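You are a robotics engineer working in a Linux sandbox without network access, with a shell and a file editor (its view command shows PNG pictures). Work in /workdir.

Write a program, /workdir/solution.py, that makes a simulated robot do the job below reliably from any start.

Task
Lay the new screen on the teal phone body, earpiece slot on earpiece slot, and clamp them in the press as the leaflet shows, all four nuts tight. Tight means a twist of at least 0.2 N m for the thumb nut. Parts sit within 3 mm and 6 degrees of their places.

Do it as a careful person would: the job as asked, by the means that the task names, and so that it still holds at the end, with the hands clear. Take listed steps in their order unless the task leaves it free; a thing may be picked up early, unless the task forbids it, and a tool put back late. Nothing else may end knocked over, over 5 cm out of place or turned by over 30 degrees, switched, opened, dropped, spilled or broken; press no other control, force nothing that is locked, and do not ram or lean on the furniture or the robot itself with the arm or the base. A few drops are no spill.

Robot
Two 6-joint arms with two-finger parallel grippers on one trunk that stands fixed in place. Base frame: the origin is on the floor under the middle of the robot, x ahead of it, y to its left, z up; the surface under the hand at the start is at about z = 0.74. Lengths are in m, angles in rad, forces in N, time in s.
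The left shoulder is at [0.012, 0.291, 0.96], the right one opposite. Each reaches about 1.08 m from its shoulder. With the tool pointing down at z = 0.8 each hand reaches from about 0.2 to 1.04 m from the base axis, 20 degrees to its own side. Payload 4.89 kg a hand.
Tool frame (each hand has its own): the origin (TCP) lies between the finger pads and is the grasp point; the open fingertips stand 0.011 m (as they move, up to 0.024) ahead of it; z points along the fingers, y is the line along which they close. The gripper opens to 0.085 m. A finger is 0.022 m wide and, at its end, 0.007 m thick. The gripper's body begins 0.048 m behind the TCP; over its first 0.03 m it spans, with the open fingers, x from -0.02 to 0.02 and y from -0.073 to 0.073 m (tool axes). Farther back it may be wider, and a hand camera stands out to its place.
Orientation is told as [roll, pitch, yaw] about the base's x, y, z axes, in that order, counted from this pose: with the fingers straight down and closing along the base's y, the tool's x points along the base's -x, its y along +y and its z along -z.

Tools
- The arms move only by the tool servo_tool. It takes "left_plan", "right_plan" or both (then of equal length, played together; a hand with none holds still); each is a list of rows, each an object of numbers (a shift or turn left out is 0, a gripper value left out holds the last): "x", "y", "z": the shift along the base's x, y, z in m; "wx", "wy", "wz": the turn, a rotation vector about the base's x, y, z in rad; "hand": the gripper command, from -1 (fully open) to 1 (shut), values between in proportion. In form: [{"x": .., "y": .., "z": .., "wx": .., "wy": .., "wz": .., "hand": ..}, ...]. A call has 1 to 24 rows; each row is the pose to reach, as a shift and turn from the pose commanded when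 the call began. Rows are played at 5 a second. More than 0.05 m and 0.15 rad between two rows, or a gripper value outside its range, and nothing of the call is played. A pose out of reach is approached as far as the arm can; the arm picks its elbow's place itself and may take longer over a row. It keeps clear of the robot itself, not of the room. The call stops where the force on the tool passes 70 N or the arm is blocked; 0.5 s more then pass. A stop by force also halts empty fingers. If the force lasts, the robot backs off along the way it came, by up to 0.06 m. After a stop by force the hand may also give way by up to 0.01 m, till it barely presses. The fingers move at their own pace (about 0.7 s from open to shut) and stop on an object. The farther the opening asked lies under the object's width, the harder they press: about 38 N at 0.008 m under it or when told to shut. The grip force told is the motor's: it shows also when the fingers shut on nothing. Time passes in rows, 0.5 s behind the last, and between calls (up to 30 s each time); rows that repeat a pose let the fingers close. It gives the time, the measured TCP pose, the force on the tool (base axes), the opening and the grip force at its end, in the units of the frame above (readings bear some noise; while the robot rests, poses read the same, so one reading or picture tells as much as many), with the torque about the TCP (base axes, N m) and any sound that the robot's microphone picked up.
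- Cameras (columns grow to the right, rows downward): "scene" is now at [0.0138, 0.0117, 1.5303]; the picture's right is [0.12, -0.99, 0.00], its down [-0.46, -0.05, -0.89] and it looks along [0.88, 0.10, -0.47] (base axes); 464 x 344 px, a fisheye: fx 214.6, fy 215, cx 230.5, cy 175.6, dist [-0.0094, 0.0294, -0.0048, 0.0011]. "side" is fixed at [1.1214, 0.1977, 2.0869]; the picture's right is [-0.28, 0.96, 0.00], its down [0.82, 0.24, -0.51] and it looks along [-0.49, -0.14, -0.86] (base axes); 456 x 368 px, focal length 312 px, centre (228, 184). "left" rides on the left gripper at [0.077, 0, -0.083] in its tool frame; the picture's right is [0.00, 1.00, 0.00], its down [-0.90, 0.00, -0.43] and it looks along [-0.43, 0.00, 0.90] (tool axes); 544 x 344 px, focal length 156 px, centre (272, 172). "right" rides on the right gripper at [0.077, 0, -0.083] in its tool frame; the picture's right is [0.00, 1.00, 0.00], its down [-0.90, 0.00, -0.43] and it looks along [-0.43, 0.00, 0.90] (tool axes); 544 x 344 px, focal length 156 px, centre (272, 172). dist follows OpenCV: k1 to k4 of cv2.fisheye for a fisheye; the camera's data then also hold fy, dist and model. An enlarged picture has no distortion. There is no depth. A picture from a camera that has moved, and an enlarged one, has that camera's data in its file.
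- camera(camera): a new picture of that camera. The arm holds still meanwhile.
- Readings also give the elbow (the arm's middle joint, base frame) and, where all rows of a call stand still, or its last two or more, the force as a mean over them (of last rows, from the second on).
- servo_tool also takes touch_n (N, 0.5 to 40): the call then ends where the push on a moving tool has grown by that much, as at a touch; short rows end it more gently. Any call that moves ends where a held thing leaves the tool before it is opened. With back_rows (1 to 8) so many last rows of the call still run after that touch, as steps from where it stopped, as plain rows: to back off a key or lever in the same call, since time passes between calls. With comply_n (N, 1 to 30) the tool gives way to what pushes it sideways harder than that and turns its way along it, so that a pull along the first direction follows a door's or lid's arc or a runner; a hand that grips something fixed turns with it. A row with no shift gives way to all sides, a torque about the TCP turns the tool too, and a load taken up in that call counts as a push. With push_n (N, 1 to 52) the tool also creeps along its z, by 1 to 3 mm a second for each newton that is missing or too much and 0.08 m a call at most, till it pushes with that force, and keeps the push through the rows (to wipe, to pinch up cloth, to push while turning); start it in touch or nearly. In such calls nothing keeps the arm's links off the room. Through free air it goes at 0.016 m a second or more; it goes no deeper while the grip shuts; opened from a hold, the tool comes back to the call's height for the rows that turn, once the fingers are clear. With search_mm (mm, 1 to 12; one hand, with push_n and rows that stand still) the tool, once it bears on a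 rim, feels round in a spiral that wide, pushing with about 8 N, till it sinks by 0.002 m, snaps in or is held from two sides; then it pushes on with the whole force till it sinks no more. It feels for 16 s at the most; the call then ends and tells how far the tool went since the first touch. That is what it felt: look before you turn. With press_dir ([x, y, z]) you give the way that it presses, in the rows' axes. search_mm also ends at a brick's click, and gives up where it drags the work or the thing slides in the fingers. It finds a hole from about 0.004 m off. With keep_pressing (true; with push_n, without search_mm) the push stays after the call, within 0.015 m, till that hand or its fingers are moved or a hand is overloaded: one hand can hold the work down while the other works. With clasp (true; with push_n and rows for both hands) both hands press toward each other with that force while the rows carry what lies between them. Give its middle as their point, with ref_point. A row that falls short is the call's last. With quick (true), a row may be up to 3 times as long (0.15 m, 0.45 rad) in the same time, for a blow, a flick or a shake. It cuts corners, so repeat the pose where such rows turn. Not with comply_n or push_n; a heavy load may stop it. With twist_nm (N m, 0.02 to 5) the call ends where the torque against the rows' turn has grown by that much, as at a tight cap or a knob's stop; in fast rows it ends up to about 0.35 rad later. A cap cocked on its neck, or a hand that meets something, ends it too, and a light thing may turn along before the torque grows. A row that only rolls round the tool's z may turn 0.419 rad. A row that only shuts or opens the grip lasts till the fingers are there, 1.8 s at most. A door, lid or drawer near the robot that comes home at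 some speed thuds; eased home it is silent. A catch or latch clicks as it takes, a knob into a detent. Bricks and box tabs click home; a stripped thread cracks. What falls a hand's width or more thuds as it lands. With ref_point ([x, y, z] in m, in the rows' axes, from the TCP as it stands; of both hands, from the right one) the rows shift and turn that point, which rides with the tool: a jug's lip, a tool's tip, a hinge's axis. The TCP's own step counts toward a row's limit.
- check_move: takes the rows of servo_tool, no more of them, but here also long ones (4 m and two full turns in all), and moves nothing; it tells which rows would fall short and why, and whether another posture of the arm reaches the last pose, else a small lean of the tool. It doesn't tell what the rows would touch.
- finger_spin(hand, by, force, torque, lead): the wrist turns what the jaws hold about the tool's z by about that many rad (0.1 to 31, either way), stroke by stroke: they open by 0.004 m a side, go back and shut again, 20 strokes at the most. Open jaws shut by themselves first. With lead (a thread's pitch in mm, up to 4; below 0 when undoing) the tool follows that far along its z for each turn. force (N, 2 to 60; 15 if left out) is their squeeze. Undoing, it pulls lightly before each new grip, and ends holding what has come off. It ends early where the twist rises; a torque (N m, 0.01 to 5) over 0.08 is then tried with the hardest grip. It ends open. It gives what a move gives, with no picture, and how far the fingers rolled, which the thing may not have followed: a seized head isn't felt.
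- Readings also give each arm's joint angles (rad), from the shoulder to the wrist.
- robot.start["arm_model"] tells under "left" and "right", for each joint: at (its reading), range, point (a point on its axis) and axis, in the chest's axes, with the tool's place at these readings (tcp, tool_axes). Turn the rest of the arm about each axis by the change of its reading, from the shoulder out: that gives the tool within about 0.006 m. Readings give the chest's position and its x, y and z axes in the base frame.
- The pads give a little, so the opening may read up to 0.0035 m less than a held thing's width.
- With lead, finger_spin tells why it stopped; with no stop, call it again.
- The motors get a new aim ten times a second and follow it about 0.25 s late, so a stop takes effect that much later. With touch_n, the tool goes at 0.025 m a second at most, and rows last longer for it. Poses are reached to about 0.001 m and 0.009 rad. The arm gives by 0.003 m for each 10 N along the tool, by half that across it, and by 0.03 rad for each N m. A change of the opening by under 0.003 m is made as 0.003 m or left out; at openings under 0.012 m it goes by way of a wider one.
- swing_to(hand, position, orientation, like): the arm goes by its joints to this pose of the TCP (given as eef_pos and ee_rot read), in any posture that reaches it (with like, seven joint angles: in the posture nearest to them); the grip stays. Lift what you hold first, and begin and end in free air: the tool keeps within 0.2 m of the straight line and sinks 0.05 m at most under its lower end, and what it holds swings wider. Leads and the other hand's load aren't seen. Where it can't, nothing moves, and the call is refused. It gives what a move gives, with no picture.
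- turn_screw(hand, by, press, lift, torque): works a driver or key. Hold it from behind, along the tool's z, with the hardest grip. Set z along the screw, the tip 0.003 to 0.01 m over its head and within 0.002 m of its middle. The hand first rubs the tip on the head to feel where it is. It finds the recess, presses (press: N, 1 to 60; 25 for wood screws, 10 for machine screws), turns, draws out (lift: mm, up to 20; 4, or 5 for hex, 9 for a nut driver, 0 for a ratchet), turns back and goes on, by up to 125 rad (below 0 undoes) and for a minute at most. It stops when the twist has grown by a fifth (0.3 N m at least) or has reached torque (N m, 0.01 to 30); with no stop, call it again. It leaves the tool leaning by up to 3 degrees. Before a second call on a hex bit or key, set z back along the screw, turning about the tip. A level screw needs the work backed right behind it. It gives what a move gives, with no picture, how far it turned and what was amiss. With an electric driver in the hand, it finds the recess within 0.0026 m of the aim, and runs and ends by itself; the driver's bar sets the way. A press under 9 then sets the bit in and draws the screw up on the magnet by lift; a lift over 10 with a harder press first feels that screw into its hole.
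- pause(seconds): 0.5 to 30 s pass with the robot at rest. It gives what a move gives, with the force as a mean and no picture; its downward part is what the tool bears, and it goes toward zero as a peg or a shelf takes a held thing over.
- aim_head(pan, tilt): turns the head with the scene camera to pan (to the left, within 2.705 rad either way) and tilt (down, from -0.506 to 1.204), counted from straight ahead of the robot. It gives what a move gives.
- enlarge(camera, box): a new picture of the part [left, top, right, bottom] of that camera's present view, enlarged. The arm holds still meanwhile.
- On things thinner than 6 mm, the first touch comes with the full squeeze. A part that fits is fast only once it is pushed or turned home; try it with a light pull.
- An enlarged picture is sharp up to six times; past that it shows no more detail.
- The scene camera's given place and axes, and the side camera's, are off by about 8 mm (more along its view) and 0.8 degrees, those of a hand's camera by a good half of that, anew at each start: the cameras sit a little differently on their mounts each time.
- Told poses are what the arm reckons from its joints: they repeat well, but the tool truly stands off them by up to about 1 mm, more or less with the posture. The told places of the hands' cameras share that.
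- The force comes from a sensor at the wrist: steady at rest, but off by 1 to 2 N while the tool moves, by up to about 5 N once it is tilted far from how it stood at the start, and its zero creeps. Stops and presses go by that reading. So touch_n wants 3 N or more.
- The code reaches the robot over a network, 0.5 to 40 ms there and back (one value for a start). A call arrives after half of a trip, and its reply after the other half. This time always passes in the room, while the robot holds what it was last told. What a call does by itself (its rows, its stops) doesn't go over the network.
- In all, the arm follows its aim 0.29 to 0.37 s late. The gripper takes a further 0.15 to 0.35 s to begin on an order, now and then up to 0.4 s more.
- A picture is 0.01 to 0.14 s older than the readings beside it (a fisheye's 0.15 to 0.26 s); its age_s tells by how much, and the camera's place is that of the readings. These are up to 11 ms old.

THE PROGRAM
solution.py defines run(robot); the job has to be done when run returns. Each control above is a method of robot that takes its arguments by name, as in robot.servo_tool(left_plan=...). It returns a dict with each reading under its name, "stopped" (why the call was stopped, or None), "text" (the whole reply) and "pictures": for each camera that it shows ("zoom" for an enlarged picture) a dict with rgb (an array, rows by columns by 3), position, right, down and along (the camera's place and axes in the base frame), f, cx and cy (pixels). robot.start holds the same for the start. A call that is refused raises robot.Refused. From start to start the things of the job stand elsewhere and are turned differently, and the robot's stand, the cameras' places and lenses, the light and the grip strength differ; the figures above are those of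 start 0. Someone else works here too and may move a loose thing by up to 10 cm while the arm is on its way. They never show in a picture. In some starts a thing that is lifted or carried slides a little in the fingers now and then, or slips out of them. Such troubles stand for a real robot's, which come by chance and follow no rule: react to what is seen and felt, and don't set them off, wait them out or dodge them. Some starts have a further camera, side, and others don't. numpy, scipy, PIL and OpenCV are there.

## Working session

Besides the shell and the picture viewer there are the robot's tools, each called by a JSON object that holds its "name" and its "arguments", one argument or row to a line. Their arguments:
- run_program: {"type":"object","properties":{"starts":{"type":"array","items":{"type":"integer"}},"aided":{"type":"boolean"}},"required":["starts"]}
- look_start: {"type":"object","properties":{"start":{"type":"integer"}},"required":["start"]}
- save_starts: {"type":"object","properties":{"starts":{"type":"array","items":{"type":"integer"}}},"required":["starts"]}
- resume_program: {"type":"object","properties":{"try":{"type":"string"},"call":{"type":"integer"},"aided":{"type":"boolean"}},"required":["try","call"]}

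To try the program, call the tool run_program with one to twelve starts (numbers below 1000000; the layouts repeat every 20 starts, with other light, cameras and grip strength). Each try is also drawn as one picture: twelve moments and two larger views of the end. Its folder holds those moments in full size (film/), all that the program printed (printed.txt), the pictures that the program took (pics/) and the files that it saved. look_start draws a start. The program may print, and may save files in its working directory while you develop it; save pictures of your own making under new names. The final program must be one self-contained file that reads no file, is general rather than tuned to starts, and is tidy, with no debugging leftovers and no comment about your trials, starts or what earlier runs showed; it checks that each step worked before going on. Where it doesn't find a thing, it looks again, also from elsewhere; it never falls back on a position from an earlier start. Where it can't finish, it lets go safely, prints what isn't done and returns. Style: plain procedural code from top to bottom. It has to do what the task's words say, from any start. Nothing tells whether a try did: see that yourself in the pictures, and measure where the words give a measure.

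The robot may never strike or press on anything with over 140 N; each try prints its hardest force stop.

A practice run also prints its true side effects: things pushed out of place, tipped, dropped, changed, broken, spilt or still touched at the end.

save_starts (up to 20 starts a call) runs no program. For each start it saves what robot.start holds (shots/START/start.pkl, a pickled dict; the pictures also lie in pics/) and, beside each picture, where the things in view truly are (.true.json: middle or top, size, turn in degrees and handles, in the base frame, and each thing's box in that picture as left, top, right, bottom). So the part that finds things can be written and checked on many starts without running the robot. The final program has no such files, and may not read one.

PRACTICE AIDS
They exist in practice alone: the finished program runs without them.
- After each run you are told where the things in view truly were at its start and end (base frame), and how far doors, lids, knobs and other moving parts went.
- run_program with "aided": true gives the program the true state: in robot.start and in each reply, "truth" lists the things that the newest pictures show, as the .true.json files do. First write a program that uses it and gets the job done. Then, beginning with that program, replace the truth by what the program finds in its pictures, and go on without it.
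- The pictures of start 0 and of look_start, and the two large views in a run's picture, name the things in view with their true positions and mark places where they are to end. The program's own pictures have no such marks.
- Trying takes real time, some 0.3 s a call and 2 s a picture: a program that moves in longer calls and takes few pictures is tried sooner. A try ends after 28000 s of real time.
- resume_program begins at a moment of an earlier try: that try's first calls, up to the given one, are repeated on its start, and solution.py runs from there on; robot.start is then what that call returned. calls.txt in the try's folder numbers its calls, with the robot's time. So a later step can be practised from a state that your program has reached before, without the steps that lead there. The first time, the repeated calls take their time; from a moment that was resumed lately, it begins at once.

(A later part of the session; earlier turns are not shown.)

```bash
cd /workdir; cat src/b_vision.py
```

```text
# ------------------------------------------------------------------ vision

def told_camera(picture):
    matrix = pose(picture["position"])
    matrix[:3, :3] = np.column_stack([picture[k] for k in ("right", "down", "along")])
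    return matrix


def true_camera(view, mount=None):
    mount = bench["mount"] if mount is None else mount
    return view["camera"] @ pose(mount[:3], mount[3:])


def project(view, points, mount=None):
    local = apply(inverse(true_camera(view, mount)), points)
    return local[..., :2] / np.maximum(local[..., 2:], 1e-3) * view["f"] + view["centre"]


def make_view(picture, hand, opening):
    return {"rgb": cv2.GaussianBlur(picture["rgb"].astype(np.float32), (0, 0), 0.7),
            "camera": hand @ arm["camera"], "hand": hand, "opening": opening,
            "f": picture["f"], "centre": np.array([picture["cx"], picture["cy"]]) - 0.5}


def sample(view, pixels):
    pixels = np.clip(pixels, -9, 9999).astype(np.float32)
    return cv2.remap(view["rgb"], pixels[..., 0], pixels[..., 1], cv2.INTER_LINEAR,
                     borderMode=cv2.BORDER_REPLICATE)


def visible(view, points, margin=0.001, covers=()):
    """Which points are in the picture and behind neither the gripper nor a covering part."""
    pixels = project(view, points)
    height, width = view["rgb"].shape[:2]
    seen = np.all((pixels > 3) & (pixels < (width - 4, height - 4)), axis=-1)
    camera = true_camera(view)[:3, 3]
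    eye = apply(inverse(view["hand"]), camera)
    ray = apply(inverse(view["hand"]), points) - eye
    for side in (-0.012, 0.0, 0.012):
        share = (side - eye[0]) / np.maximum(ray[..., 0], 1e-6)
        out = np.abs(eye[1] + share * ray[..., 1]) - view["opening"] / 2
        up = fingertip(view["opening"]) + eye[2] + share * ray[..., 2]
        finger = (up > -margin) & (out > -margin) & (out < 0.009 + margin + 0.6 * up)
        seen &= ~((share < 1) & (finger | (up > 0.04)))
    for kind, place in covers:
        half = np.array(SIZE[kind]) / 2
        eye = apply(inverse(place), camera)
        ray = apply(inverse(place), points) - eye + 1e-9
        low, high = (((0, 0, half[2]) + sign * (half + margin) - eye) / ray for sign in (-1, 1))
        enters, leaves = np.minimum(low, high).max(axis=-1), np.maximum(low, high).min(axis=-1)
        seen &= (enters > leaves) | (enters > 0.97)
    return seen


def tones(rgb):
    logs = np.log(rgb + 4.0)
    red, green, blue = logs[..., 0], logs[..., 1], logs[..., 2]
    return np.stack([red - green, blue - green, green], axis=-1) - bench["white"]


def likeness(tone, colour):
    """How well each tone fits a colour, from 0 to 1."""
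    low, high = np.array(COLOUR[colour]).T
    inside = np.minimum(tone - low, high - tone) / (0.06, 0.06, 0.3)
    like = np.clip(inside + 0.5, 0, 1).min(axis=-1).astype(np.float32)
    return np.maximum(like, likeness(tone, "nut in glare")) if colour == "nut" else like


def balance_white(view):
    """Take the colour cast and the brightness from the green mat."""
    tone = (tones(view["rgb"]) + bench["white"]).reshape(-1, 3)
    green = tone[(tone[:, 0] < -0.1) & (tone[:, 1] < -0.06) & (tone[:, 2] > 3.7)]
    if len(green) < 500:
        return False
    bench["white"] = np.median(green, axis=0) + (0.2, 0.2, 0.0)
    return True


def plan_view(view, middle, half, z, step):
    """The picture laid onto a level plane: points, tones and what is seen."""
    xs = np.arange(-half[0], half[0], step) + middle[0]
    ys = np.arange(-half[1], half[1], step) + middle[1]
    points = np.stack(np.broadcast_arrays(xs[:, None], ys[None, :], z), axis=-1)
    return points, tones(sample(view, project(view, points))), visible(view, points, 0.003)


def patches(kind, x, y):
    """A part's looks from above, as (mask, colour, weight) over part coordinates."""
    length, width, _ = SIZE[kind]
    if kind in BORE:
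        radius = np.hypot(x, y)
        ring = (radius > BORE[kind] + 0.0008) & (radius < width / 2 - 0.0008)
        around = (radius > width / 2 + 0.0015) & (radius < width / 2 + 0.005)
        return [(ring, kind, 1.0), (around, kind, -0.8), (radius < 0.002, kind, -0.35)]
    edge = np.maximum(np.abs(x) - length / 2, np.abs(y) - width / 2)
    if kind == "body":
        battery = (np.abs(x + 0.008) < 0.024) & (np.abs(y) < 0.017)
        chip = (np.abs(x - 0.035) < 0.007) & (np.abs(y - 0.011) < 0.007)
        frame = (edge < -0.006) & (np.abs(x + 0.008) > 0.032) & ~chip
        return [(battery, "screen", 0.35), (chip, "orange", 0.35), (frame, "plate", 0.45),
                (battery, "plate", -0.3), (frame, "screen", -0.3), (battery, "orange", -0.4),
                (edge < 0, "wood", -0.4)]
    ends = np.abs(x) > length / 2
    around = (edge > 0.002) & (edge < 0.007)
    return [(edge < -0.001, kind, 1.0), (around & ends, kind, -0.5), (around & ~ends, kind, -0.6)]


def face_height(kind):
    """Height of the level plane that a part's looks from above are counted in."""
    return SIZE[kind][2] * (0.5 if kind == "lying sleeve" else 1.0)


def coloured(view, kind, place):
    """The share of a part's top that has its colour."""
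    x, y = np.meshgrid(np.linspace(-0.5, 0.5, 30) * SIZE[kind][0], np.linspace(-0.5, 0.5, 15) * SIZE[kind][1])
    points = apply(place, np.stack([x, y, 0 * x + face_height(kind)], axis=-1))
    mask, colour, _ = patches(kind, x, y)[0]
    return likeness(tones(sample(view, project(view, points))), colour)[mask].mean()


def detect(view, kind, middle, half, floor):
    """Places where a level part may lie on this floor, as (score, pose), best first."""
    length, width, _ = SIZE[kind]
    step = 0.001 if kind in BORE else 0.002 if width < 0.03 else 0.003
    cells = int((np.hypot(length, width) / 2 + 0.008) / step)
    points, tone, seen = plan_view(view, middle, np.add(half, cells * step), floor + face_height(kind), step)
    x, y = np.mgrid[cells:-cells - 1:-1, cells:-cells - 1:-1] * step
    shape = [fft.next_fast_len(n, True) for n in seen.shape]
    spectra = {colour: fft.rfft2(likeness(tone, colour) * seen, shape)
               for _, colour, _ in patches(kind, x, y)}
    spectra["unseen"] = fft.rfft2((~seen).astype(np.float32), shape)
    points = points[cells:-cells, cells:-cells]
    yaws = [0.0] if kind in BORE else np.radians(np.arange(0, 360 if kind == "body" else 180, 5))
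    scores = []
    for yaw in yaws:
        kernels = {colour: np.zeros(x.shape, np.float32) for colour in spectra}
        along, across = x * np.cos(yaw) + y * np.sin(yaw), y * np.cos(yaw) - x * np.sin(yaw)
        for mask, colour, weight in patches(kind, along, across):
            kernels[colour] += weight * mask / mask.sum()
            kernels["unseen"] += 0.5 * min(weight, 0) * mask / mask.sum()
        total = sum(spectra[colour] * fft.rfft2(kernels[colour], shape) for colour in spectra)
        scores.append(fft.irfft2(total, shape)[2 * cells:seen.shape[0], 2 * cells:seen.shape[1]])
    scores = np.array(scores)
    best, found = scores.max(axis=0), []
    while best.max() > 0.35 and len(found) < 12:
        i, j = np.unravel_index(best.argmax(), best.shape)
        found.append((best[i, j], flat_pose(*points[i, j, :2], floor, yaws[scores[:, i, j].argmax()])))
        local = np.abs(apply(inverse(found[-1][1]), points))
        best[(local[..., 0] < 0.7 * length + 0.006) & (local[..., 1] < 0.7 * width + 0.004)] = 0
    return found


def circle(x, radius, z, count):
    """Points on a circle and their outward normals; a negative radius makes it a hole."""
    turn = np.linspace(0, 2 * np.pi, count, endpoint=False)
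    out = np.column_stack([np.cos(turn), np.sin(turn), 0 * turn])
    return np.hstack([out * radius + (x, 0, z), out])


def rectangle(x, length, width, z, corner, sign=1):
    """Points on a rectangle's sides and their normals; sign -1 makes it a hole."""
    rim = []
    for axis, (extent, span) in enumerate(((length, width), (width, length))):
        for side in (-1, 1):
            for offset in np.linspace(corner - span / 2, span / 2 - corner, max(12, int(span / 0.003))):
                if span > 2 * corner:
                    rim.append(np.r_[np.roll([side * extent / 2, offset], axis) + (x, 0), z,
                                     np.roll([side * sign, 0], axis), 0])
    return np.array(rim)


def lying_outline(eye):
    """The edges of a sleeve that lies on its side, as seen from this point."""
    length, radius = SIZE["lying sleeve"][0], SIZE["lying sleeve"][1] / 2
    toward = np.arctan2(eye[1], eye[2] - radius)
    rim = []
    for side, share in product((-1, 1), np.linspace(-0.4, 0.4, 12)):
        flank = toward + side * np.pi / 2
        end = toward + 1.5 * share + np.pi * (side * eye[0] > length / 2)
        rim += [(share * length, radius * np.sin(flank), radius * (1 + np.cos(flank)), 0, side, 0),
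                (side * length / 2, radius * np.sin(end), radius * (1 + np.cos(end)), side, 0, 0)]
    return np.array(rim)


def outline(kind, place, eye):
    """Points on the edges by which a part is told, and their normals, in its own frame."""
    length, width, height = SIZE[kind] - np.array([2, 2, 0]) * BEVEL.get(kind, 0.0)
    eye = apply(inverse(place), eye)
    if kind == "lying sleeve":
        return np.hsplit(lying_outline(eye), 2)
    if kind == "body":
        rim = np.vstack([rectangle(0, 0.1128, 0.0488, height, 0.002),
                         rectangle(-0.0081, 0.054, 0.0384, height, 0.002, -1)])
        return np.hsplit(rim, 2)
    if kind in BORE:
        rim = circle(0, width / 2, height, 40)
    else:
        rim = rectangle(0, length, width, height, 0.006 if kind in LAYERS else 0.002)
    facing = np.sum((eye - rim[:, :3]) * rim[:, 3:], axis=1) / np.linalg.norm(eye - rim[:, :3], axis=1)
    if kind in BORE:
        foot = rim[facing > 0.3] - (0, 0, RIM_HEIGHT[kind], 0, 0, 0)
        rim = np.vstack([rim, foot, circle(0, -BORE[kind], height, 20)])
    elif kind == "bar":
        rim = np.vstack([rim[facing < 0.03]] + [circle(x, -0.0037, height, 20) for x in (-0.0445, 0.0445)])
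    elif kind == "base":
        rim = rim[facing < 0.2] - (0, 0, 0.0008, 0, 0, 0)
    elif kind != "plate":
        rim[facing > 0, 2] = 0.0
    if kind == "screen":
        rim = np.vstack([rim, rectangle(SLOT, 0.0036, 0.0165, height, 0.003, -1)])
    return np.hsplit(rim, 2)


def find_edges(view, kind, place, reach, covers=()):
    """Edges within reach of a part's outline: model points, pixels, normals, scales."""
    eye = true_camera(view)[:3, 3]
    points, normals = outline(kind, place, eye)
    keep = visible(view, apply(place, points), covers=covers)
    points, normals = points[keep], normals[keep]
    if not len(points):
        return points, np.zeros((0, 2)), np.zeros((0, 2)), np.zeros(0)
    pixels = project(view, apply(place, points))
    along = project(view, apply(place, points + 1e-4 * np.cross((0, 0, 1), normals))) - pixels
    along /= np.linalg.norm(along, axis=1, keepdims=True)
    out = along[:, ::-1] * (1, -1)
    outward = np.sum((project(view, apply(place, points + 1e-4 * normals)) - pixels) * out, axis=1)
    out *= np.sign(outward)[:, None]
    scale = view["f"] / apply(inverse(true_camera(view)), apply(place, points))[:, 2]
    window = np.maximum(reach * scale, 1.5)[:, None]
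    steps = np.arange(-int(window.max() + 4) * 2, int(window.max() + 4) * 2 + 1) * 0.5
    line = pixels[:, None] + steps[None, :, None] * out[:, None]
    rgb = np.mean([sample(view, line + k * along[:, None]) for k in (-1.5, 0, 1.5)], axis=0)
    drop = np.roll(rgb, 1, axis=1) - np.roll(rgb, -1, axis=1)
    drop /= np.exp([bench["white"][0], 0.0, bench["white"][1]])
    slope = drop @ CONTRAST[kind] if kind in CONTRAST else np.linalg.norm(drop, axis=2)
    slope = np.maximum(slope, 0)
    before, after = np.roll(slope, 1, axis=1), np.roll(slope, -1, axis=1)
    like = likeness(tones(rgb), RIM_COLOUR.get(kind, kind))
    inside = np.maximum(np.roll(like, 3, axis=1), np.roll(like, 5, axis=1))
    outside = np.roll(like, -5, axis=1)
    score = slope / (slope + 12) * (0.15 * (kind != "plate") + inside) * (1 - 0.4 * outside)
    score *= (slope >= before) & (slope > after) & (slope > 3) & (np.abs(steps) < window)
    score *= np.exp(-0.7 * (steps / window) ** 2)
    rows, best = np.arange(len(points)), score.argmax(axis=1)
    left, peak, right = before[rows, best], slope[rows, best], after[rows, best]
    shift = steps[best] + 0.25 * (left - right) / np.minimum(left - 2 * peak + right, -1e-6)
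    good = score[rows, best] > 0.06
    return points[good], (pixels + shift[:, None] * out)[good], out[good], scale[good]


def edge_errors(view, place, edges, mount=None):
    """Distances, in mm, between an outline and the edges found for it."""
    points, pixels, out, scale = edges
    return np.sum((project(view, apply(place, points), mount) - pixels) * out, axis=1) / scale * 1000


def fit(views, kind, place, slack, reach=0.004, covers=()):
    """Refine a part's pose on the edges in one or more pictures.

    slack is how far it may be off along and about its own axes. Returns the pose
    and the share of the visible outline that has an edge right on it.
    """
    slack = np.array(slack, float)
    free = np.flatnonzero(slack)

    def moved(values):
        change = np.zeros(6)
        change[free] = values * slack[free]
        return place @ pose(change[:3], change[3:])

    def errors(values):
        return np.concatenate([edge_errors(view, moved(values), edge) for view, edge in zip(views, edges)])

    values = np.zeros(len(free))
    for window in (reach, reach / 2, 0.001, 0.0006):
        edges = [find_edges(view, kind, moved(values), window, covers) for view in views]
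        scales = np.concatenate([edge[3] for edge in edges])
        if len(scales) < 12:
            return place, 0.0
        values = least_squares(lambda v: np.r_[errors(v) / (window * 200), v], values, loss="cauchy", xtol=1e-4).x
    fitted, expected = moved(values), 0
    for view in views:
        points, _ = outline(kind, fitted, true_camera(view)[:3, 3])
        expected += max(visible(view, apply(fitted, points), covers=covers).sum(), 0.4 * len(points))
    return fitted, np.sum(np.abs(errors(values)) < np.maximum(0.45, 600 / scales)) / expected
```

```bash
cd /workdir; cat src/c_room.py src/d_motion.py
```

```text
# -------------------------------------------------------------- clearances

def arm_heading(hand):
    """Angle of the arm's first joint with the hand at this pose."""
    wrist = apply(hand, (0, 0, HAND_LENGTH)) - SHOULDER
    return np.arctan2(wrist[1], wrist[0]) - np.arcsin(min(1, ARM_OFFSET / np.hypot(*wrist[:2])))


def arm_room(hand):
    """How far the arm stays from full stretch, from its last joint's stop and from the wall."""
    heading = arm_heading(hand)
    side = np.array([-np.sin(heading), np.cos(heading), 0.0])
    link = np.cross(side, hand[:3, 2])
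    wrist = apply(hand, (0, 0, HAND_LENGTH))
    forearm = wrist - WRIST_LINK * link / np.linalg.norm(link) - ARM_OFFSET * side
    stretch = np.linalg.norm(forearm - SHOULDER)
    return min(ARM_LENGTH - 0.008 - stretch, stretch - 0.25,
               (2.85 - abs(wrap(yaw_of(hand) - heading))) / 4,
               min(forearm[1], wrist[1]) - 0.078 - bench["wall"])


def hand_points(opening):
    """Points on the outside of the fingers, the gripper's body and the camera."""
    points = []
    for up, out in ((0.0, 0.008), (0.009, 0.008), (0.018, 0.008), (0.026, 0.014), (0.035, 0.020),
                    (0.05, 0.031), (0.068, 0.04), (0.085, 0.05)):
        depth = 0.011 if up < 0.03 else 0.02
        for y in (opening / 2, min(opening / 2 + out, 0.073)):
            points += [(x, sign * y, up - fingertip(opening))
                       for x in np.linspace(-depth, depth, 5) for sign in (-1, 1)]
    points += [(x, y, 0.065) for x in (-0.1, -0.075, -0.05) for y in (-0.04, -0.02, 0, 0.02, 0.04)]
    return np.array(points)


def block(kind, place):
    """A part as an upright block: pose, half length, half width, rounding and top."""
    length, width, height = SIZE[kind]
    top = place[2, 3] + np.abs(place[2, :3]) @ (length / 2, width / 2, height)
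    return level(place), length / 2, width / 2, width / 2 if kind in BORE else 0.0, top


def stud_blocks():
    return [(bench["base"] @ pose((*spot, 0)), 0.003, 0.003, 0.003, bench["table"] + top)
            for spots, top in ((STUDS, STUD_TOP), (PINS, PIN_TOP)) for spot in spots]


def blocks_near(thing, place):
    """What else stands near this thing, when it is at this place."""
    blocks = [block(other["kind"], other["pose"]) for other in bench["loose"] if other is not thing]
    blocks += [block(kind, bench["base"] @ seat) for kind, seat in bench["placed"]]
    for rest in bench["rests"]:
        blocks += [(rest, 0.077, 0.047, 0.0, bench["table"] + BOARD_HEIGHT),
                   (rest, 0.047, 0.018, 0.0, bench["table"] + REST_HEIGHT)]
    blocks += [block("base", bench["base"])] + stud_blocks()
    return [b for b in blocks if apart(b[0], place) < 0.15 + b[1]]


def blocks_around(thing, place):
    """Those of them that stand higher than its underside."""
    return [b for b in blocks_near(thing, place) if b[4] > place[2, 3] + 0.002]


def beside(points, place, length, width, rounding, _):
    """Level distances of points from a block."""
    local = np.abs((points - place[:3, 3]) @ place[:3, :2])
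    return np.linalg.norm(np.maximum(local - (length, width) + rounding, 0), axis=1) - rounding


def hand_room(points, blocks):
    """How far these points stay from the blocks, the wall and the leaflet, which leans back."""
    foot = np.interp(points[:, 1], *bench["leaflet"])
    rooms = [foot + 0.45 * (points[:, 2] - bench["table"]) - points[:, 0], points[:, 1] - bench["wall"] - 0.01]
    return np.min(rooms + [np.maximum(beside(points, *b), points[:, 2] - b[4]) for b in blocks])


def sunk(points, blocks):
    """How deep the lowest of these points is in the table or in a block."""
    floors = [np.where(beside(points, *b) < 0.002, b[4], bench["table"]) for b in blocks]
    return np.max(np.max(floors, axis=0, initial=bench["table"]) - points[:, 2], initial=0.0)


def fingers_at(x, z, lean, turn, opening):
    """The hand in a part's frame, with the lowest corner of its fingertips at height z."""
    return hand_pose((x, 0, z + 0.009 * abs(np.sin(lean))), (0, lean, turn)) @ pose((0, 0, fingertip(opening)))


def grips(kind):
    """Ways to hold a part, as (cost, hand pose in the part's frame), best first."""
    turns = np.radians(np.arange(0, 360, 15 if kind in BORE else 180))
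    shifts = (0.0, -0.008, 0.008, -0.016, 0.016, -0.024, 0.024) if SIZE[kind][0] > 0.1 else (0.0,)
    ways = [(abs(shift) * 25 + abs(lean) * 2 + (lean != 0),
             fingers_at(shift, GRIP_HEIGHT[kind], lean, turn, SIZE[kind][1]))
            for turn, shift, lean in product(turns, shifts, LEANS)]
    return sorted(ways, key=lambda way: way[0])


def has_fallen(thing):
    """Whether a flat part lies askew, or a layer off its rest."""
    kind, place = thing["kind"], thing["pose"]
    rested = any(np.linalg.norm(rest[:3, 3] - place[:3, 3]) < 0.008
                 and abs(wrap(yaw_of(rest) - yaw_of(place), np.pi)) < 0.15 for rest in bench["rests"])
    return kind in LAYERS + ("bar",) and (tilt_of(place) > 0.01 or kind in LAYERS and not rested)


def fallen_grips(thing):
    """Like grips, for a part that has fallen.

    The hand takes on most of its roll and goes as deep as the things around allow.
    Where that isn't deep, the fingers have to lean, so that their corners bite.
    """
    kind, place = thing["kind"], thing["pose"]
    _, width, height = SIZE[kind]
    blocks, roll = blocks_near(thing, place), angles_of(place)[0]
    points = np.vstack([hand_points(width), hand_points(opening_for(kind))])
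    tips = [[(x, y, -fingertip(width)) for x in (-0.011, 0.011)] for y in (-width / 2, width / 2)]
    ways = []
    for turn, shift, lean, cocked in product((0, np.pi), np.linspace(-0.04, 0.04, 9), LEANS[:9],
                                             np.unique(np.minimum((0.0, 0.08, 0.16, 0.24), abs(roll)))):
        depth = GRIP_HEIGHT[kind] - height / 2 - np.sin(cocked) * width / 2
        hand = place @ pose((0, 0, height / 2), (-np.sign(roll) * cocked, 0, 0)) @ fingers_at(shift, depth, lean, turn, width)
        for _ in range(2):
            hand = backed(hand, sunk(apply(hand, points), blocks))
        grip = inverse(place) @ hand
        bite = height - apply(grip, tips)[..., 2].min(axis=1).max()
        if bite > 0.0008:
            cost = 600 * max(0.005 - bite, 0) + 3 * (bite < 0.0035 and abs(lean) < 0.3)
            ways.append((cost + 4 * cocked + 2 * abs(lean) + 25 * abs(shift), grip))
    return sorted(ways, key=lambda way: way[0])


def crowding(hand, opening, blocks):
    """A cost for the hand at this pose, and above it: infinite where it doesn't fit."""
    if tilt_of(hand) > 0.9 or apply(hand, (-0.1, 0, 0.065))[2] < bench["table"] + 0.02:
        return np.inf
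    reach = min(arm_room(hand), arm_room(at_height(hand, travel_height() + 0.01)))
    if reach < 0:
        return np.inf
    room = hand_room(apply(hand, hand_points(opening)), blocks)
    if room < 0.001:
        return np.inf
    turn = abs(wrap(yaw_of(hand) - arm_heading(hand)))
    return 200 * max(0.007 - room, 0) + 40 * max(0.01 - reach, 0) + 0.03 * turn


def opening_for(kind):
    return SIZE[kind][1] + (0.012 if kind in LAYERS else 0.008)


def poses_like(kind, place):
    """The poses in which a part looks the same as in this one."""
    step = 30 if kind in BORE else 360 if kind in ("body", "screen") else 180
    return [place @ flat_pose(0, 0, 0, turn) for turn in np.radians(np.arange(0, 360, step))]


def grip_frame(thing):
    """The pose in which a thing is gripped; a round one is taken as if it stood level."""
    middle = pose((0, 0, SIZE[thing["kind"]][2] / 2))
    return level(thing["pose"] @ middle) @ inverse(middle) if thing["kind"] in BORE else thing["pose"]


def goal_cost(thing, goal, grip):
    """A cost for letting go at a goal. In the press, the camera should be over the base."""
    kind, hand = thing["kind"], goal @ grip
    if not covers_point("base", bench["base"], goal[:3, 3], 0.0):
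        return crowding(hand, opening_for(kind), blocks_around(thing, goal))
    eye = apply(inverse(bench["base"]) @ hand, arm["camera"][:3, 3])
    overhang = np.max(np.abs(eye[:2]) - np.array(SIZE["base"][:2]) / 2, initial=0.0)
    return crowding(hand, SIZE[kind][1] + 0.008, stud_blocks() if kind in LAYERS else []) + 5 * min(overhang, 0.06)


def plan_grip(thing, goals, upright):
    """The best grip on a thing that also brings it to one of the goals: (grip, goal) or None."""
    if not goals:
        return None
    kind, frame = thing["kind"], grip_frame(thing)
    ways, blocks = (fallen_grips(thing), []) if has_fallen(thing) else (grips(kind), blocks_around(thing, frame))
    best, lowest = None, np.inf
    for cost, grip in ways:
        if cost >= lowest or upright and tilt_of(grip) > 0.01:
            continue
        hand = frame @ grip
        cost += crowding(hand, opening_for(kind), blocks)
        cost += 2 * sum(apart(hand, failed) < 0.012 and np.abs(hand - failed).max() < 0.25 for failed in bench["failed"])
        for goal in goals if cost < lowest else ():
            total = cost + goal_cost(thing, goal, grip)
            if total < lowest:
                best, lowest = (grip, goal), total
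    return best


# ------------------------------------------------------------------ motion

def call(tool, **arguments):
    arm["reply"] = {**arm["reply"], **getattr(arm["robot"], tool)(**arguments)}
    return arm["reply"]


def hand_now(side="right"):
    return hand_pose(arm["reply"][side + "_eef_pos"], arm["reply"][side + "_ee_rot"])


def opening_now():
    return arm["reply"]["right_grip_width"]


def grip_value(opening):
    return float(np.clip(1 - 2 * opening / 0.0853, -1, 1))


def path(start, goal, step=0.045):
    """Poses from start to goal, turning the way that the last joint allows."""
    ends = [np.r_[hand[:3, 3], angles_of(hand)] for hand in (start, goal)]
    for end, hand in zip(ends, (start, goal)):
        end[5] = arm_heading(hand) + wrap(end[5] - arm_heading(hand))
    change = ends[1] - ends[0]
    count = int(max(np.linalg.norm(change[:3]) / step, np.abs(change[3:]).sum() / 0.125)) + 1
    return [hand_pose(*np.split(ends[0] + change * k / count, 2)) for k in range(1, count + 1)]


def play(poses, opening=None, side="right", **options):
    """Move the hand through these poses. False if it was stopped on the way."""
    start = hand_now(side)
    for first in range(0, len(poses), 20):
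        rows = []
        for hand in poses[first:first + 20]:
            turn = Rotation.from_matrix(hand[:3, :3] @ start[:3, :3].T).as_rotvec()
            values = np.r_[hand[:3, 3] - start[:3, 3], turn].tolist()
            rows.append(dict(zip(("x", "y", "z", "wx", "wy", "wz"), values)))
            if opening is not None:
                rows[-1]["hand"] = grip_value(opening)
        if call("servo_tool", **{side + "_plan": rows}, **options)["stopped"]:
            return False
        start = hand
    return True


def move(goal, opening=None, step=0.045):
    return play(path(hand_now(), goal, step), opening)


def settle(goal, within):
    """Bring the hand closer to a pose that it has nearly reached."""
    for _ in range(3):
        miss = inverse(hand_now()) @ goal
        if np.linalg.norm(miss[:3, 3]) < within and np.abs(angles_of(miss)).max() < 16 * within:
            break
        move(goal)


def set_opening(opening):
    call("servo_tool", right_plan=[{"hand": grip_value(opening)}])


def travel_height():
    """Height of the TCP at which the fingertips pass over the studs."""
    return bench["table"] + STUD_TOP + 0.042


def at_height(hand, z):
    return raised(hand, z - hand[2, 3])


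def rise(z):
    """Go straight up to this height."""
    return hand_now()[2, 3] > z - 0.002 or move(at_height(hand_now(), z), step=0.02)


def travel(goal, opening=None):
    """Go to a pose above the things on the bench, turning where the arm has room."""
    if not rise(min(goal[2, 3], travel_height())):
        return False
    start = hand_now()
    poses = path(start, goal)
    if min(map(free_room, poses)) < min(free_room(start), free_room(goal), 0.0) - 0.002:
        middle = (0.6, -0.2, max(start[2, 3], goal[2, 3]))
        before, after = hand_pose(middle, angles_of(start)), hand_pose(middle, angles_of(goal))
        poses = path(start, before) + path(before, after) + path(after, goal)
    return play(poses, opening)


def free_room(hand):
    return min(arm_room(hand), hand_room(apply(hand, hand_points(0.06)), []))


def lower(goal, overshoot=0.003, force=4.0, **options):
    """Go down to a pose and a little beyond it till something is touched.

    Returns how far above that pose the hand then is.
    """
    poses = [hand_now()]
    for above, step in ((0.02, 0.005), (0.004, 0.005), (-overshoot, 0.001)):
        if poses[-1][2, 3] > goal[2, 3] + above:
            poses += path(poses[-1], backed(goal, above), step)
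    play(poses[1:], touch_n=force, **options)
    return hand_now()[2, 3] - goal[2, 3]


def look(middle, radius):
    """A picture of the right camera, enlarged on a level disc."""
    turn = np.linspace(0, 2 * np.pi, 16, endpoint=False)
    rim = middle + radius * np.column_stack([np.cos(turn), np.sin(turn), 0 * turn])
    whole = arm["robot"].start["pictures"]["right"]
    pixels = project(make_view(whole, hand_now(), 0.0), rim)
    size = np.array(whole["rgb"].shape[1::-1])
    low, high = np.clip(pixels.min(axis=0), 0, size), np.clip(pixels.max(axis=0), 0, size)
    span = np.clip(np.max((high - low) / size), 1 / 6, 1) * size
    corner = np.clip((low + high - span) / 2, 0, size - span)
    reply = call("enlarge", camera="right", box=np.r_[corner, corner + span].round().astype(int).tolist())
    return make_view(reply["pictures"]["zoom"], hand_now(), opening_now())


def look_wide():
    return make_view(call("camera", camera="right")["pictures"]["right"], hand_now(), opening_now())
```

```bash
cd /workdir; cat src/e_survey.py src/f_locate.py
```

```text
# ------------------------------------------------------- getting to know the bench

def viewpoint(x, y, height, yaw=0.0):
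    """An upright pose as near over this place as the arm has room for."""
    hand = flat_pose(x, y, bench["table"] + height, yaw)
    for _ in range(40):
        if free_room(hand) > 0.01:
            break
        hand[:2, 3] += 0.05 * ((0.55, -0.2) - hand[:2, 3])
    return hand


def find_wall(view):
    """The wall stands right beside the table's right edge."""
    points, tone, seen = plan_view(view, (0.72, -0.6), (0.2, 0.3), bench["table"], 0.003)
    wood = (likeness(tone, "wood") * seen).sum(axis=0) > 25
    if wood.any():
        bench["wall"] = points[0, wood.argmax(), 1] - 0.012


def find_leaflet(views):
    """Find the foot of the paper that stands behind the work."""
    paper = False
    for view in views:
        points, tone, seen = plan_view(view, bench["base"][:2, 3] + (0.21, 0.0), (0.15, 0.45),
                                       bench["table"], 0.004)
        paper = paper | (likeness(tone, "paper") * seen > 0.5)
    for thing in bench["loose"] + [{"kind": "base", "pose": bench["base"]}]:
        local = np.abs(apply(inverse(thing["pose"]), points))
        paper &= np.any(local[..., :2] > np.array(SIZE[thing["kind"]][:2]) / 2 + 0.025, axis=-1)
    labels, _ = ndimage.label(ndimage.binary_opening(paper & (points[..., 1] > bench["wall"] + 0.02)))
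    paper = (labels > 0) & (np.bincount(labels.ravel())[labels] > 100)
    foot = np.where(paper, points[..., 0], 2.0).min(axis=0)
    bench["leaflet"] = points[0, :, 1], ndimage.minimum_filter1d(foot, 13) - 0.002


def find_base():
    """Look for the press base from high up. Returns the picture that shows it."""
    for x, y in ((0.58, -0.25), (0.66, -0.1), (0.5, -0.3), (0.72, -0.25)):
        travel(viewpoint(x, y, 0.34), WIDEST)
        view = look_wide()
        if not balance_white(view):
            continue
        find_wall(view)
        for _, place in detect(view, "base", (0.78, -0.22), (0.25, 0.3), bench["table"])[:3]:
            travel(viewpoint(*place[:2, 3] - (0.02, 0.0), 0.16))
            if locate_base(place, 0.04, height_slack=0.01):
                return view
    raise Trouble("the press base was not found")


def locate_base(guess, radius, height_slack=0.0):
    """Find the base near a guess, from where the hand is. Its studs keep their numbers."""
    view = look(guess[:3, 3], 0.09 + radius)
    for _, place in detect(view, "base", guess[:2, 3], (radius, radius), bench["table"])[:2]:
        place = place @ flat_pose(0, 0, 0, np.pi * (place[:2, 0] @ guess[:2, 0] < 0))
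        place, quality = fit([view], "base", place, (0.01, 0.01, height_slack, height_slack, height_slack, 0.1), 0.006)
        if quality > 0.6:
            bench["base"] = flat_pose(*place[:2, 3], bench["table"], yaw_of(place))
            return True
    return False


def feel_table():
    """Take the bench's height from a touch on the middle of the base."""
    top = SIZE["base"][2] + fingertip(0.02)
    hand = at_height(bench["base"], bench["table"] + top)
    hand = min(poses_like("base", hand), key=lambda h: crowding(h, 0.02, []))
    travel(at_height(hand, travel_height()), 0.02)
    gap = lower(raised(hand, 0.002), overshoot=0.008)
    touched = arm["reply"]["stopped"] and abs(gap) < 0.008
    if touched:
        bench["table"] = hand_now()[2, 3] - top
        bench["base"][2, 3] = bench["table"]
    rise(travel_height())
    return touched


def calibrate():
    """Work out how the camera sits on the hand from several pictures of the base."""
    views, edges = [], []
    for x, y, height, yaw in ((0, 0, 0.11, 0), (-0.03, 0.04, 0.15, 1.1), (0, 0, 0.11, 2.2),
                              (-0.04, -0.03, 0.2, 0), (0, 0, 0.11, -2.3), (0, 0.02, 0.12, -1.2)):
        travel(viewpoint(*bench["base"][:2, 3] + (x, y), height, yaw), WIDEST)
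        view = look(bench["base"][:3, 3], 0.11)
        for _, place in detect(view, "base", bench["base"][:2, 3], (0.03, 0.03), bench["table"])[:1]:
            place = place @ flat_pose(0, 0, 0, np.pi * (place[:2, 0] @ bench["base"][:2, 0] < 0))
            place, quality = fit([view], "base", place, (0.01, 0.01, 0.01, 0.02, 0.02, 0.1), 0.006)
            if quality > 0.6:
                views.append(view)
                edges.append(find_edges(view, "base", place, 0.0008))
    if len(views) < 5:
        return False

    def errors(values):
        place = bench["base"] @ flat_pose(values[6], values[7], 0, values[8])
        return [edge_errors(view, place, edge, values[:6]) for view, edge in zip(views, edges)]

    values = least_squares(lambda v: np.concatenate(errors(v)), np.zeros(9),
                           loss="soft_l1", f_scale=0.15, x_scale=0.001).x
    if max(np.median(np.abs(error)) for error in errors(values)) > 0.45:
        return False
    bench["mount"] = values[:6]
    bench["base"] = bench["base"] @ flat_pose(values[6], values[7], 0, values[8])
    return True


def face_label():
    """Count the base's directions so that its label is in front, as the leaflet's view is."""
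    if bench["base"][0, 1] < 0:
        bench["base"] = bench["base"] @ flat_pose(0, 0, 0, np.pi)
    front = apply(bench["base"], (0, -0.07, 0))
    travel(viewpoint(*front[:2], 0.1, yaw_of(bench["base"]) + np.pi / 2))
    view = look(front, 0.075)
    x, z = np.meshgrid(np.arange(-0.07, 0.07, 0.001), (0.006, 0.008, 0.01))
    face = apply(bench["base"], np.stack([x, 0 * x - SIZE["base"][1] / 2, z], axis=-1))
    red = sample(view, project(view, face))[..., 0]
    note("label", red[np.abs(x) < 0.03].mean(), red[np.abs(x) > 0.04].mean())
    if red[np.abs(x) < 0.03].mean() < 1.25 * red[np.abs(x) > 0.04].mean():
        bench["base"] = bench["base"] @ flat_pose(0, 0, 0, np.pi)


def covers_point(kind, place, point, margin):
    local = np.abs(apply(inverse(place), point))
    return bool(np.all(local[:2] < np.array(SIZE[kind][:2]) / 2 + margin))


def shapes_of(kind):
    return ("sleeve", "lying sleeve") if "sleeve" in kind else (kind,)


def free_seats(kind):
    """The places of this kind of part that are still empty, in the base's frame."""
    seats = [flat_pose(*seat) for seat in SEATS[kind]]
    return [seat for seat in seats
            if not any(other == kind and apart(seat, taken) < 0.01 for other, taken in bench["placed"])]


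def candidates(view, kind):
    """What looks like a loose part of this kind, as (score, pose).

    A part on the press or on its side has been dropped, and so ranks lower.
    """
    found, middle = [], bench["base"][:2, 3]
    for rank, shape in enumerate(shapes_of(kind)):
        floor = bench["table"] + (REST_HEIGHT if kind in LAYERS else 0.0)
        hits = detect(view, shape, middle - (0.05, 0.03), (0.28, 0.45), floor)
        hits = [hit for hit in hits if not covers_point("base", bench["base"], hit[1][:3, 3], 0.0)]
        for height in (SIZE["base"][2], STACK_TOP):
            hits += [(score - 0.25, place)
                     for score, place in detect(view, shape, middle, (0.085, 0.085), bench["table"] + height)]
        found += [(score - 0.25 * rank - 0.5 * apart(place, bench["base"]), place) for score, place in hits]
    eye = true_camera(view)[:3, 3]
    for other, seat in bench["placed"]:
        top = apply(bench["base"] @ seat, (0, 0, SIZE[other][2])) - eye
        found = [(score, place) for score, place in found if other != kind or 0.008 < np.linalg.norm(
            np.cross(apply(place, (0, 0, SIZE[kind][2])) - eye, top / np.linalg.norm(top)))]
    return found


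def survey(misses=0):
    """Look over the whole mat, from elsewhere after each miss, and list the parts still to be placed."""
    views, shift = [], 0.06 * (misses > 0) * np.array([np.cos(2.4 * misses), np.sin(2.4 * misses)])
    for offset in ((-0.14, -0.2), (0.02, -0.2), (0.02, 0.15), (-0.14, 0.15), (0.05, 0.0)):
        travel(viewpoint(*bench["base"][:2, 3] + offset + shift, 0.28), WIDEST)
        views.append(look(np.r_[hand_now()[:2, 3] + (0.04, 0.0), bench["table"]], 0.18))
    bench["loose"] = []
    for kind in LAYERS + ("bar", "nut", "sleeve"):
        count = len(free_seats(kind))
        found = [hit for view in views if count for hit in candidates(view, kind)]
        for _, place in sorted(found, key=lambda hit: -hit[0]):
            taken = [(thing["kind"], thing["pose"]) for thing in bench["loose"]]
            taken += [("nut", spot) for other, spot in bench["mistaken"] if other == kind]
            if count and not any(covers_point(*other, place[:3, 3], 0.008) for other in taken):
                bench["loose"].append({"kind": kind, "pose": place})
                count -= 1
    return views


def get_ready():
    park = path(hand_now("left"), flat_pose(0.45, 0.42, 1.08))
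    play(park, side="left")
    for _ in range(4):
        wide = find_base()
        if feel_table() and calibrate():
            break
    else:
        raise Trouble("the hand camera could not be calibrated on the base")
    find_wall(wide)
    face_label()
    find_leaflet(survey())
    bench["rests"] = [thing["pose"] for thing in bench["loose"] if thing["kind"] in LAYERS]


# --------------------------------------------------------- finding one part

def level_slack(kind, along):
    return along, along, 0.0, 0.0, 0.0, 0.0 if kind in BORE else 0.1


def look_at(kind, place, margin):
    return look(apply(place, (0, 0, SIZE[kind][2] / 2)), SIZE[kind][0] / 2 + margin)


def placed_parts():
    return [(kind, bench["base"] @ seat) for kind, seat in bench["placed"]]


def follow_base(covers=()):
    """Measure the base again from where the hand is. False if it has been moved."""
    view = look(bench["base"][:3, 3], 0.1)
    place, quality = fit([view], "base", bench["base"], level_slack("base", 0.003), 0.003,
                         list(covers) + placed_parts())
    if quality > 0.6:
        bench["base"] = place
    return quality > 0.6


def refind_base():
    for height in (0.16, 0.25):
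        travel(viewpoint(*bench["base"][:2, 3] - (0.03, 0.0), height))
        if locate_base(bench["base"], 0.12):
            return
    raise Trouble("the press base is lost from sight")


def earpiece_first(views, place):
    """The screen's pose with its x toward the light earpiece slot."""
    x, y = np.meshgrid(SLOT + np.arange(-0.007, 0.0071, 0.001), np.linspace(-0.005, 0.005, 5))
    ends, contrasts = poses_like("pad", place), []
    for end in ends:
        strip = apply(end, np.stack([x, y, 0 * x + SIZE["screen"][2]], axis=-1))
        light = np.mean([sample(view, project(view, strip)) for view in views], axis=(0, 1, 3))
        contrasts.append(np.max(light[4:-4] - np.maximum(light[:-8], light[8:])))
    return ends[np.argmax(contrasts)]


def sightings(views, kind, guess):
    """Level poses near a guess on which two pictures agree, nearest first."""
    eyes = [true_camera(view)[:3, 3] for view in views]
    top = np.array([0, 0, face_height(kind)])
    hits = [detect(view, kind, guess[:2, 3], (0.04, 0.04), guess[2, 3])[:3] for view in views]
    found = []
    for (_, first), (_, second) in product(*hits):
        rays = np.column_stack([first[:3, 3] + top - eyes[0], eyes[1] - second[:3, 3] - top])
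        shares = np.linalg.lstsq(rays, eyes[1] - eyes[0], rcond=None)[0]
        point = eyes[0] + shares[0] * rays[:, 0] - top
        miss = np.linalg.norm(rays @ shares - eyes[1] + eyes[0])
        if miss < 0.008 and -0.015 < point[2] - bench["table"] < 0.08:
            found.append(flat_pose(*point, yaw_of(first)))
    return sorted(found, key=lambda place: apart(place, guess))


def fit_askew(views, kind, place):
    """Fit a part that may lie at any height and tilt. A wrong colour spoils the fit's quality."""
    slack = np.array([0.008, 0.008, 0.008, 0.3 * (kind != "lying sleeve"), 0.3, 0.1 * (kind not in BORE)])
    best, quality, margin = place, 0.0, 0.0
    if kind in BORE:
        (best, quality), margin = fit(views, kind, level(place), slack * (1, 1, 1, 0, 0, 0), 0.005), 0.12
    for tilt in product((0, -1, 1, -2, 2), (0, -1, 1), (0,)):
        if quality + margin < 0.8:
            tried, better = fit(views, kind, place @ pose((0, 0, 0), tilt * slack[3:]), slack, 0.005)
            if better > quality + margin:
                best, quality, margin = tried, better, 0.0
    if kind == "screen":
        best, quality = fit(views, kind, earpiece_first(views, best), slack, 0.002)
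    colour = np.mean([coloured(view, kind, best) for view in views])
    return best, quality * np.interp(colour, (0.45, 0.7), (0.0, 1.0))


def laid_level(views, kind, place):
    """The pose of a part that lies level, at the height of the table or a rest if it is on one."""
    if tilt_of(place) > (0.05 if SIZE[kind][1] > 0.03 else 0.12) or abs(place[2, 0]) * SIZE[kind][0] > 0.004:
        return place
    place = level(place)
    for height in (0.0, BOARD_HEIGHT, REST_HEIGHT):
        if abs(bench["table"] + height - place[2, 3]) < 0.0025 and not on_press(place):
            place = at_height(place, bench["table"] + height)
    return fit(views, kind, place, level_slack(kind, 0.003), 0.002)[0]


def on_press(place):
    return covers_point("base", bench["base"], place[:3, 3], 0.0)


def locate(thing, misses):
    """Look at a thing from two sides, other ones after each miss, and see exactly how it lies.

    Returns False if it isn't there.
    """
    guess, views = thing["pose"], []
    aside = 0.04 * np.array([np.sin(1.2 * misses), np.cos(1.2 * misses)])
    hand = viewpoint(*guess[:2, 3] + (0.02, 0.0) - aside, 0.14)
    for hand in (hand, viewpoint(*hand[:2, 3] + 2 * aside, 0.14)):
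        travel(hand, WIDEST)
        views.append(look_at(thing["kind"], guess, 0.04))
    if on_press(guess) and not follow_base([(thing["kind"], guess)]):
        refind_base()
    kind, (place, quality) = thing["kind"], fit_askew(views, thing["kind"], guess)
    for shape in shapes_of(kind) if quality < 0.88 else ():
        for seen in sightings(views, shape, guess):
            seen, better = fit_askew(views, shape, seen)
            if better > quality + 0.03 and not is_placed(shape, seen):
                kind, place, quality = shape, seen, better
    found = quality > 0.58 and not is_placed(kind, place) and place[2, 3] > bench["table"] - 0.004
    if found:
        thing.update(kind=kind, pose=laid_level(views, kind, place))
    note("locate", kind, found, quality, np.degrees(angles_of(place)).round(), (place[:3, 3] * 1000).round(1), truth_near(kind, place))
    return found


def is_placed(kind, place):
    return any(other == kind and np.linalg.norm(seat[:3, 3] - place[:3, 3]) < 0.008
               for other, seat in placed_parts())


def seat_under(thing, highest):
    """The free seat that a thing is in, no higher above it than this, or None."""
    for seat in free_seats(thing["kind"]) if thing["kind"] in SEATS else ():
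        for place in poses_like(thing["kind"], bench["base"] @ seat):
            off = inverse(place) @ thing["pose"]
            centred = np.linalg.norm(off[:2, 3]) < (0.006 if thing["kind"] in BORE else 0.0028)
            straight = thing["kind"] in BORE or abs(yaw_of(off)) < 0.07 and tilt_of(off) < 0.05
            if centred and straight and -0.004 < off[2, 3] < highest:
                return seat
    return None
```

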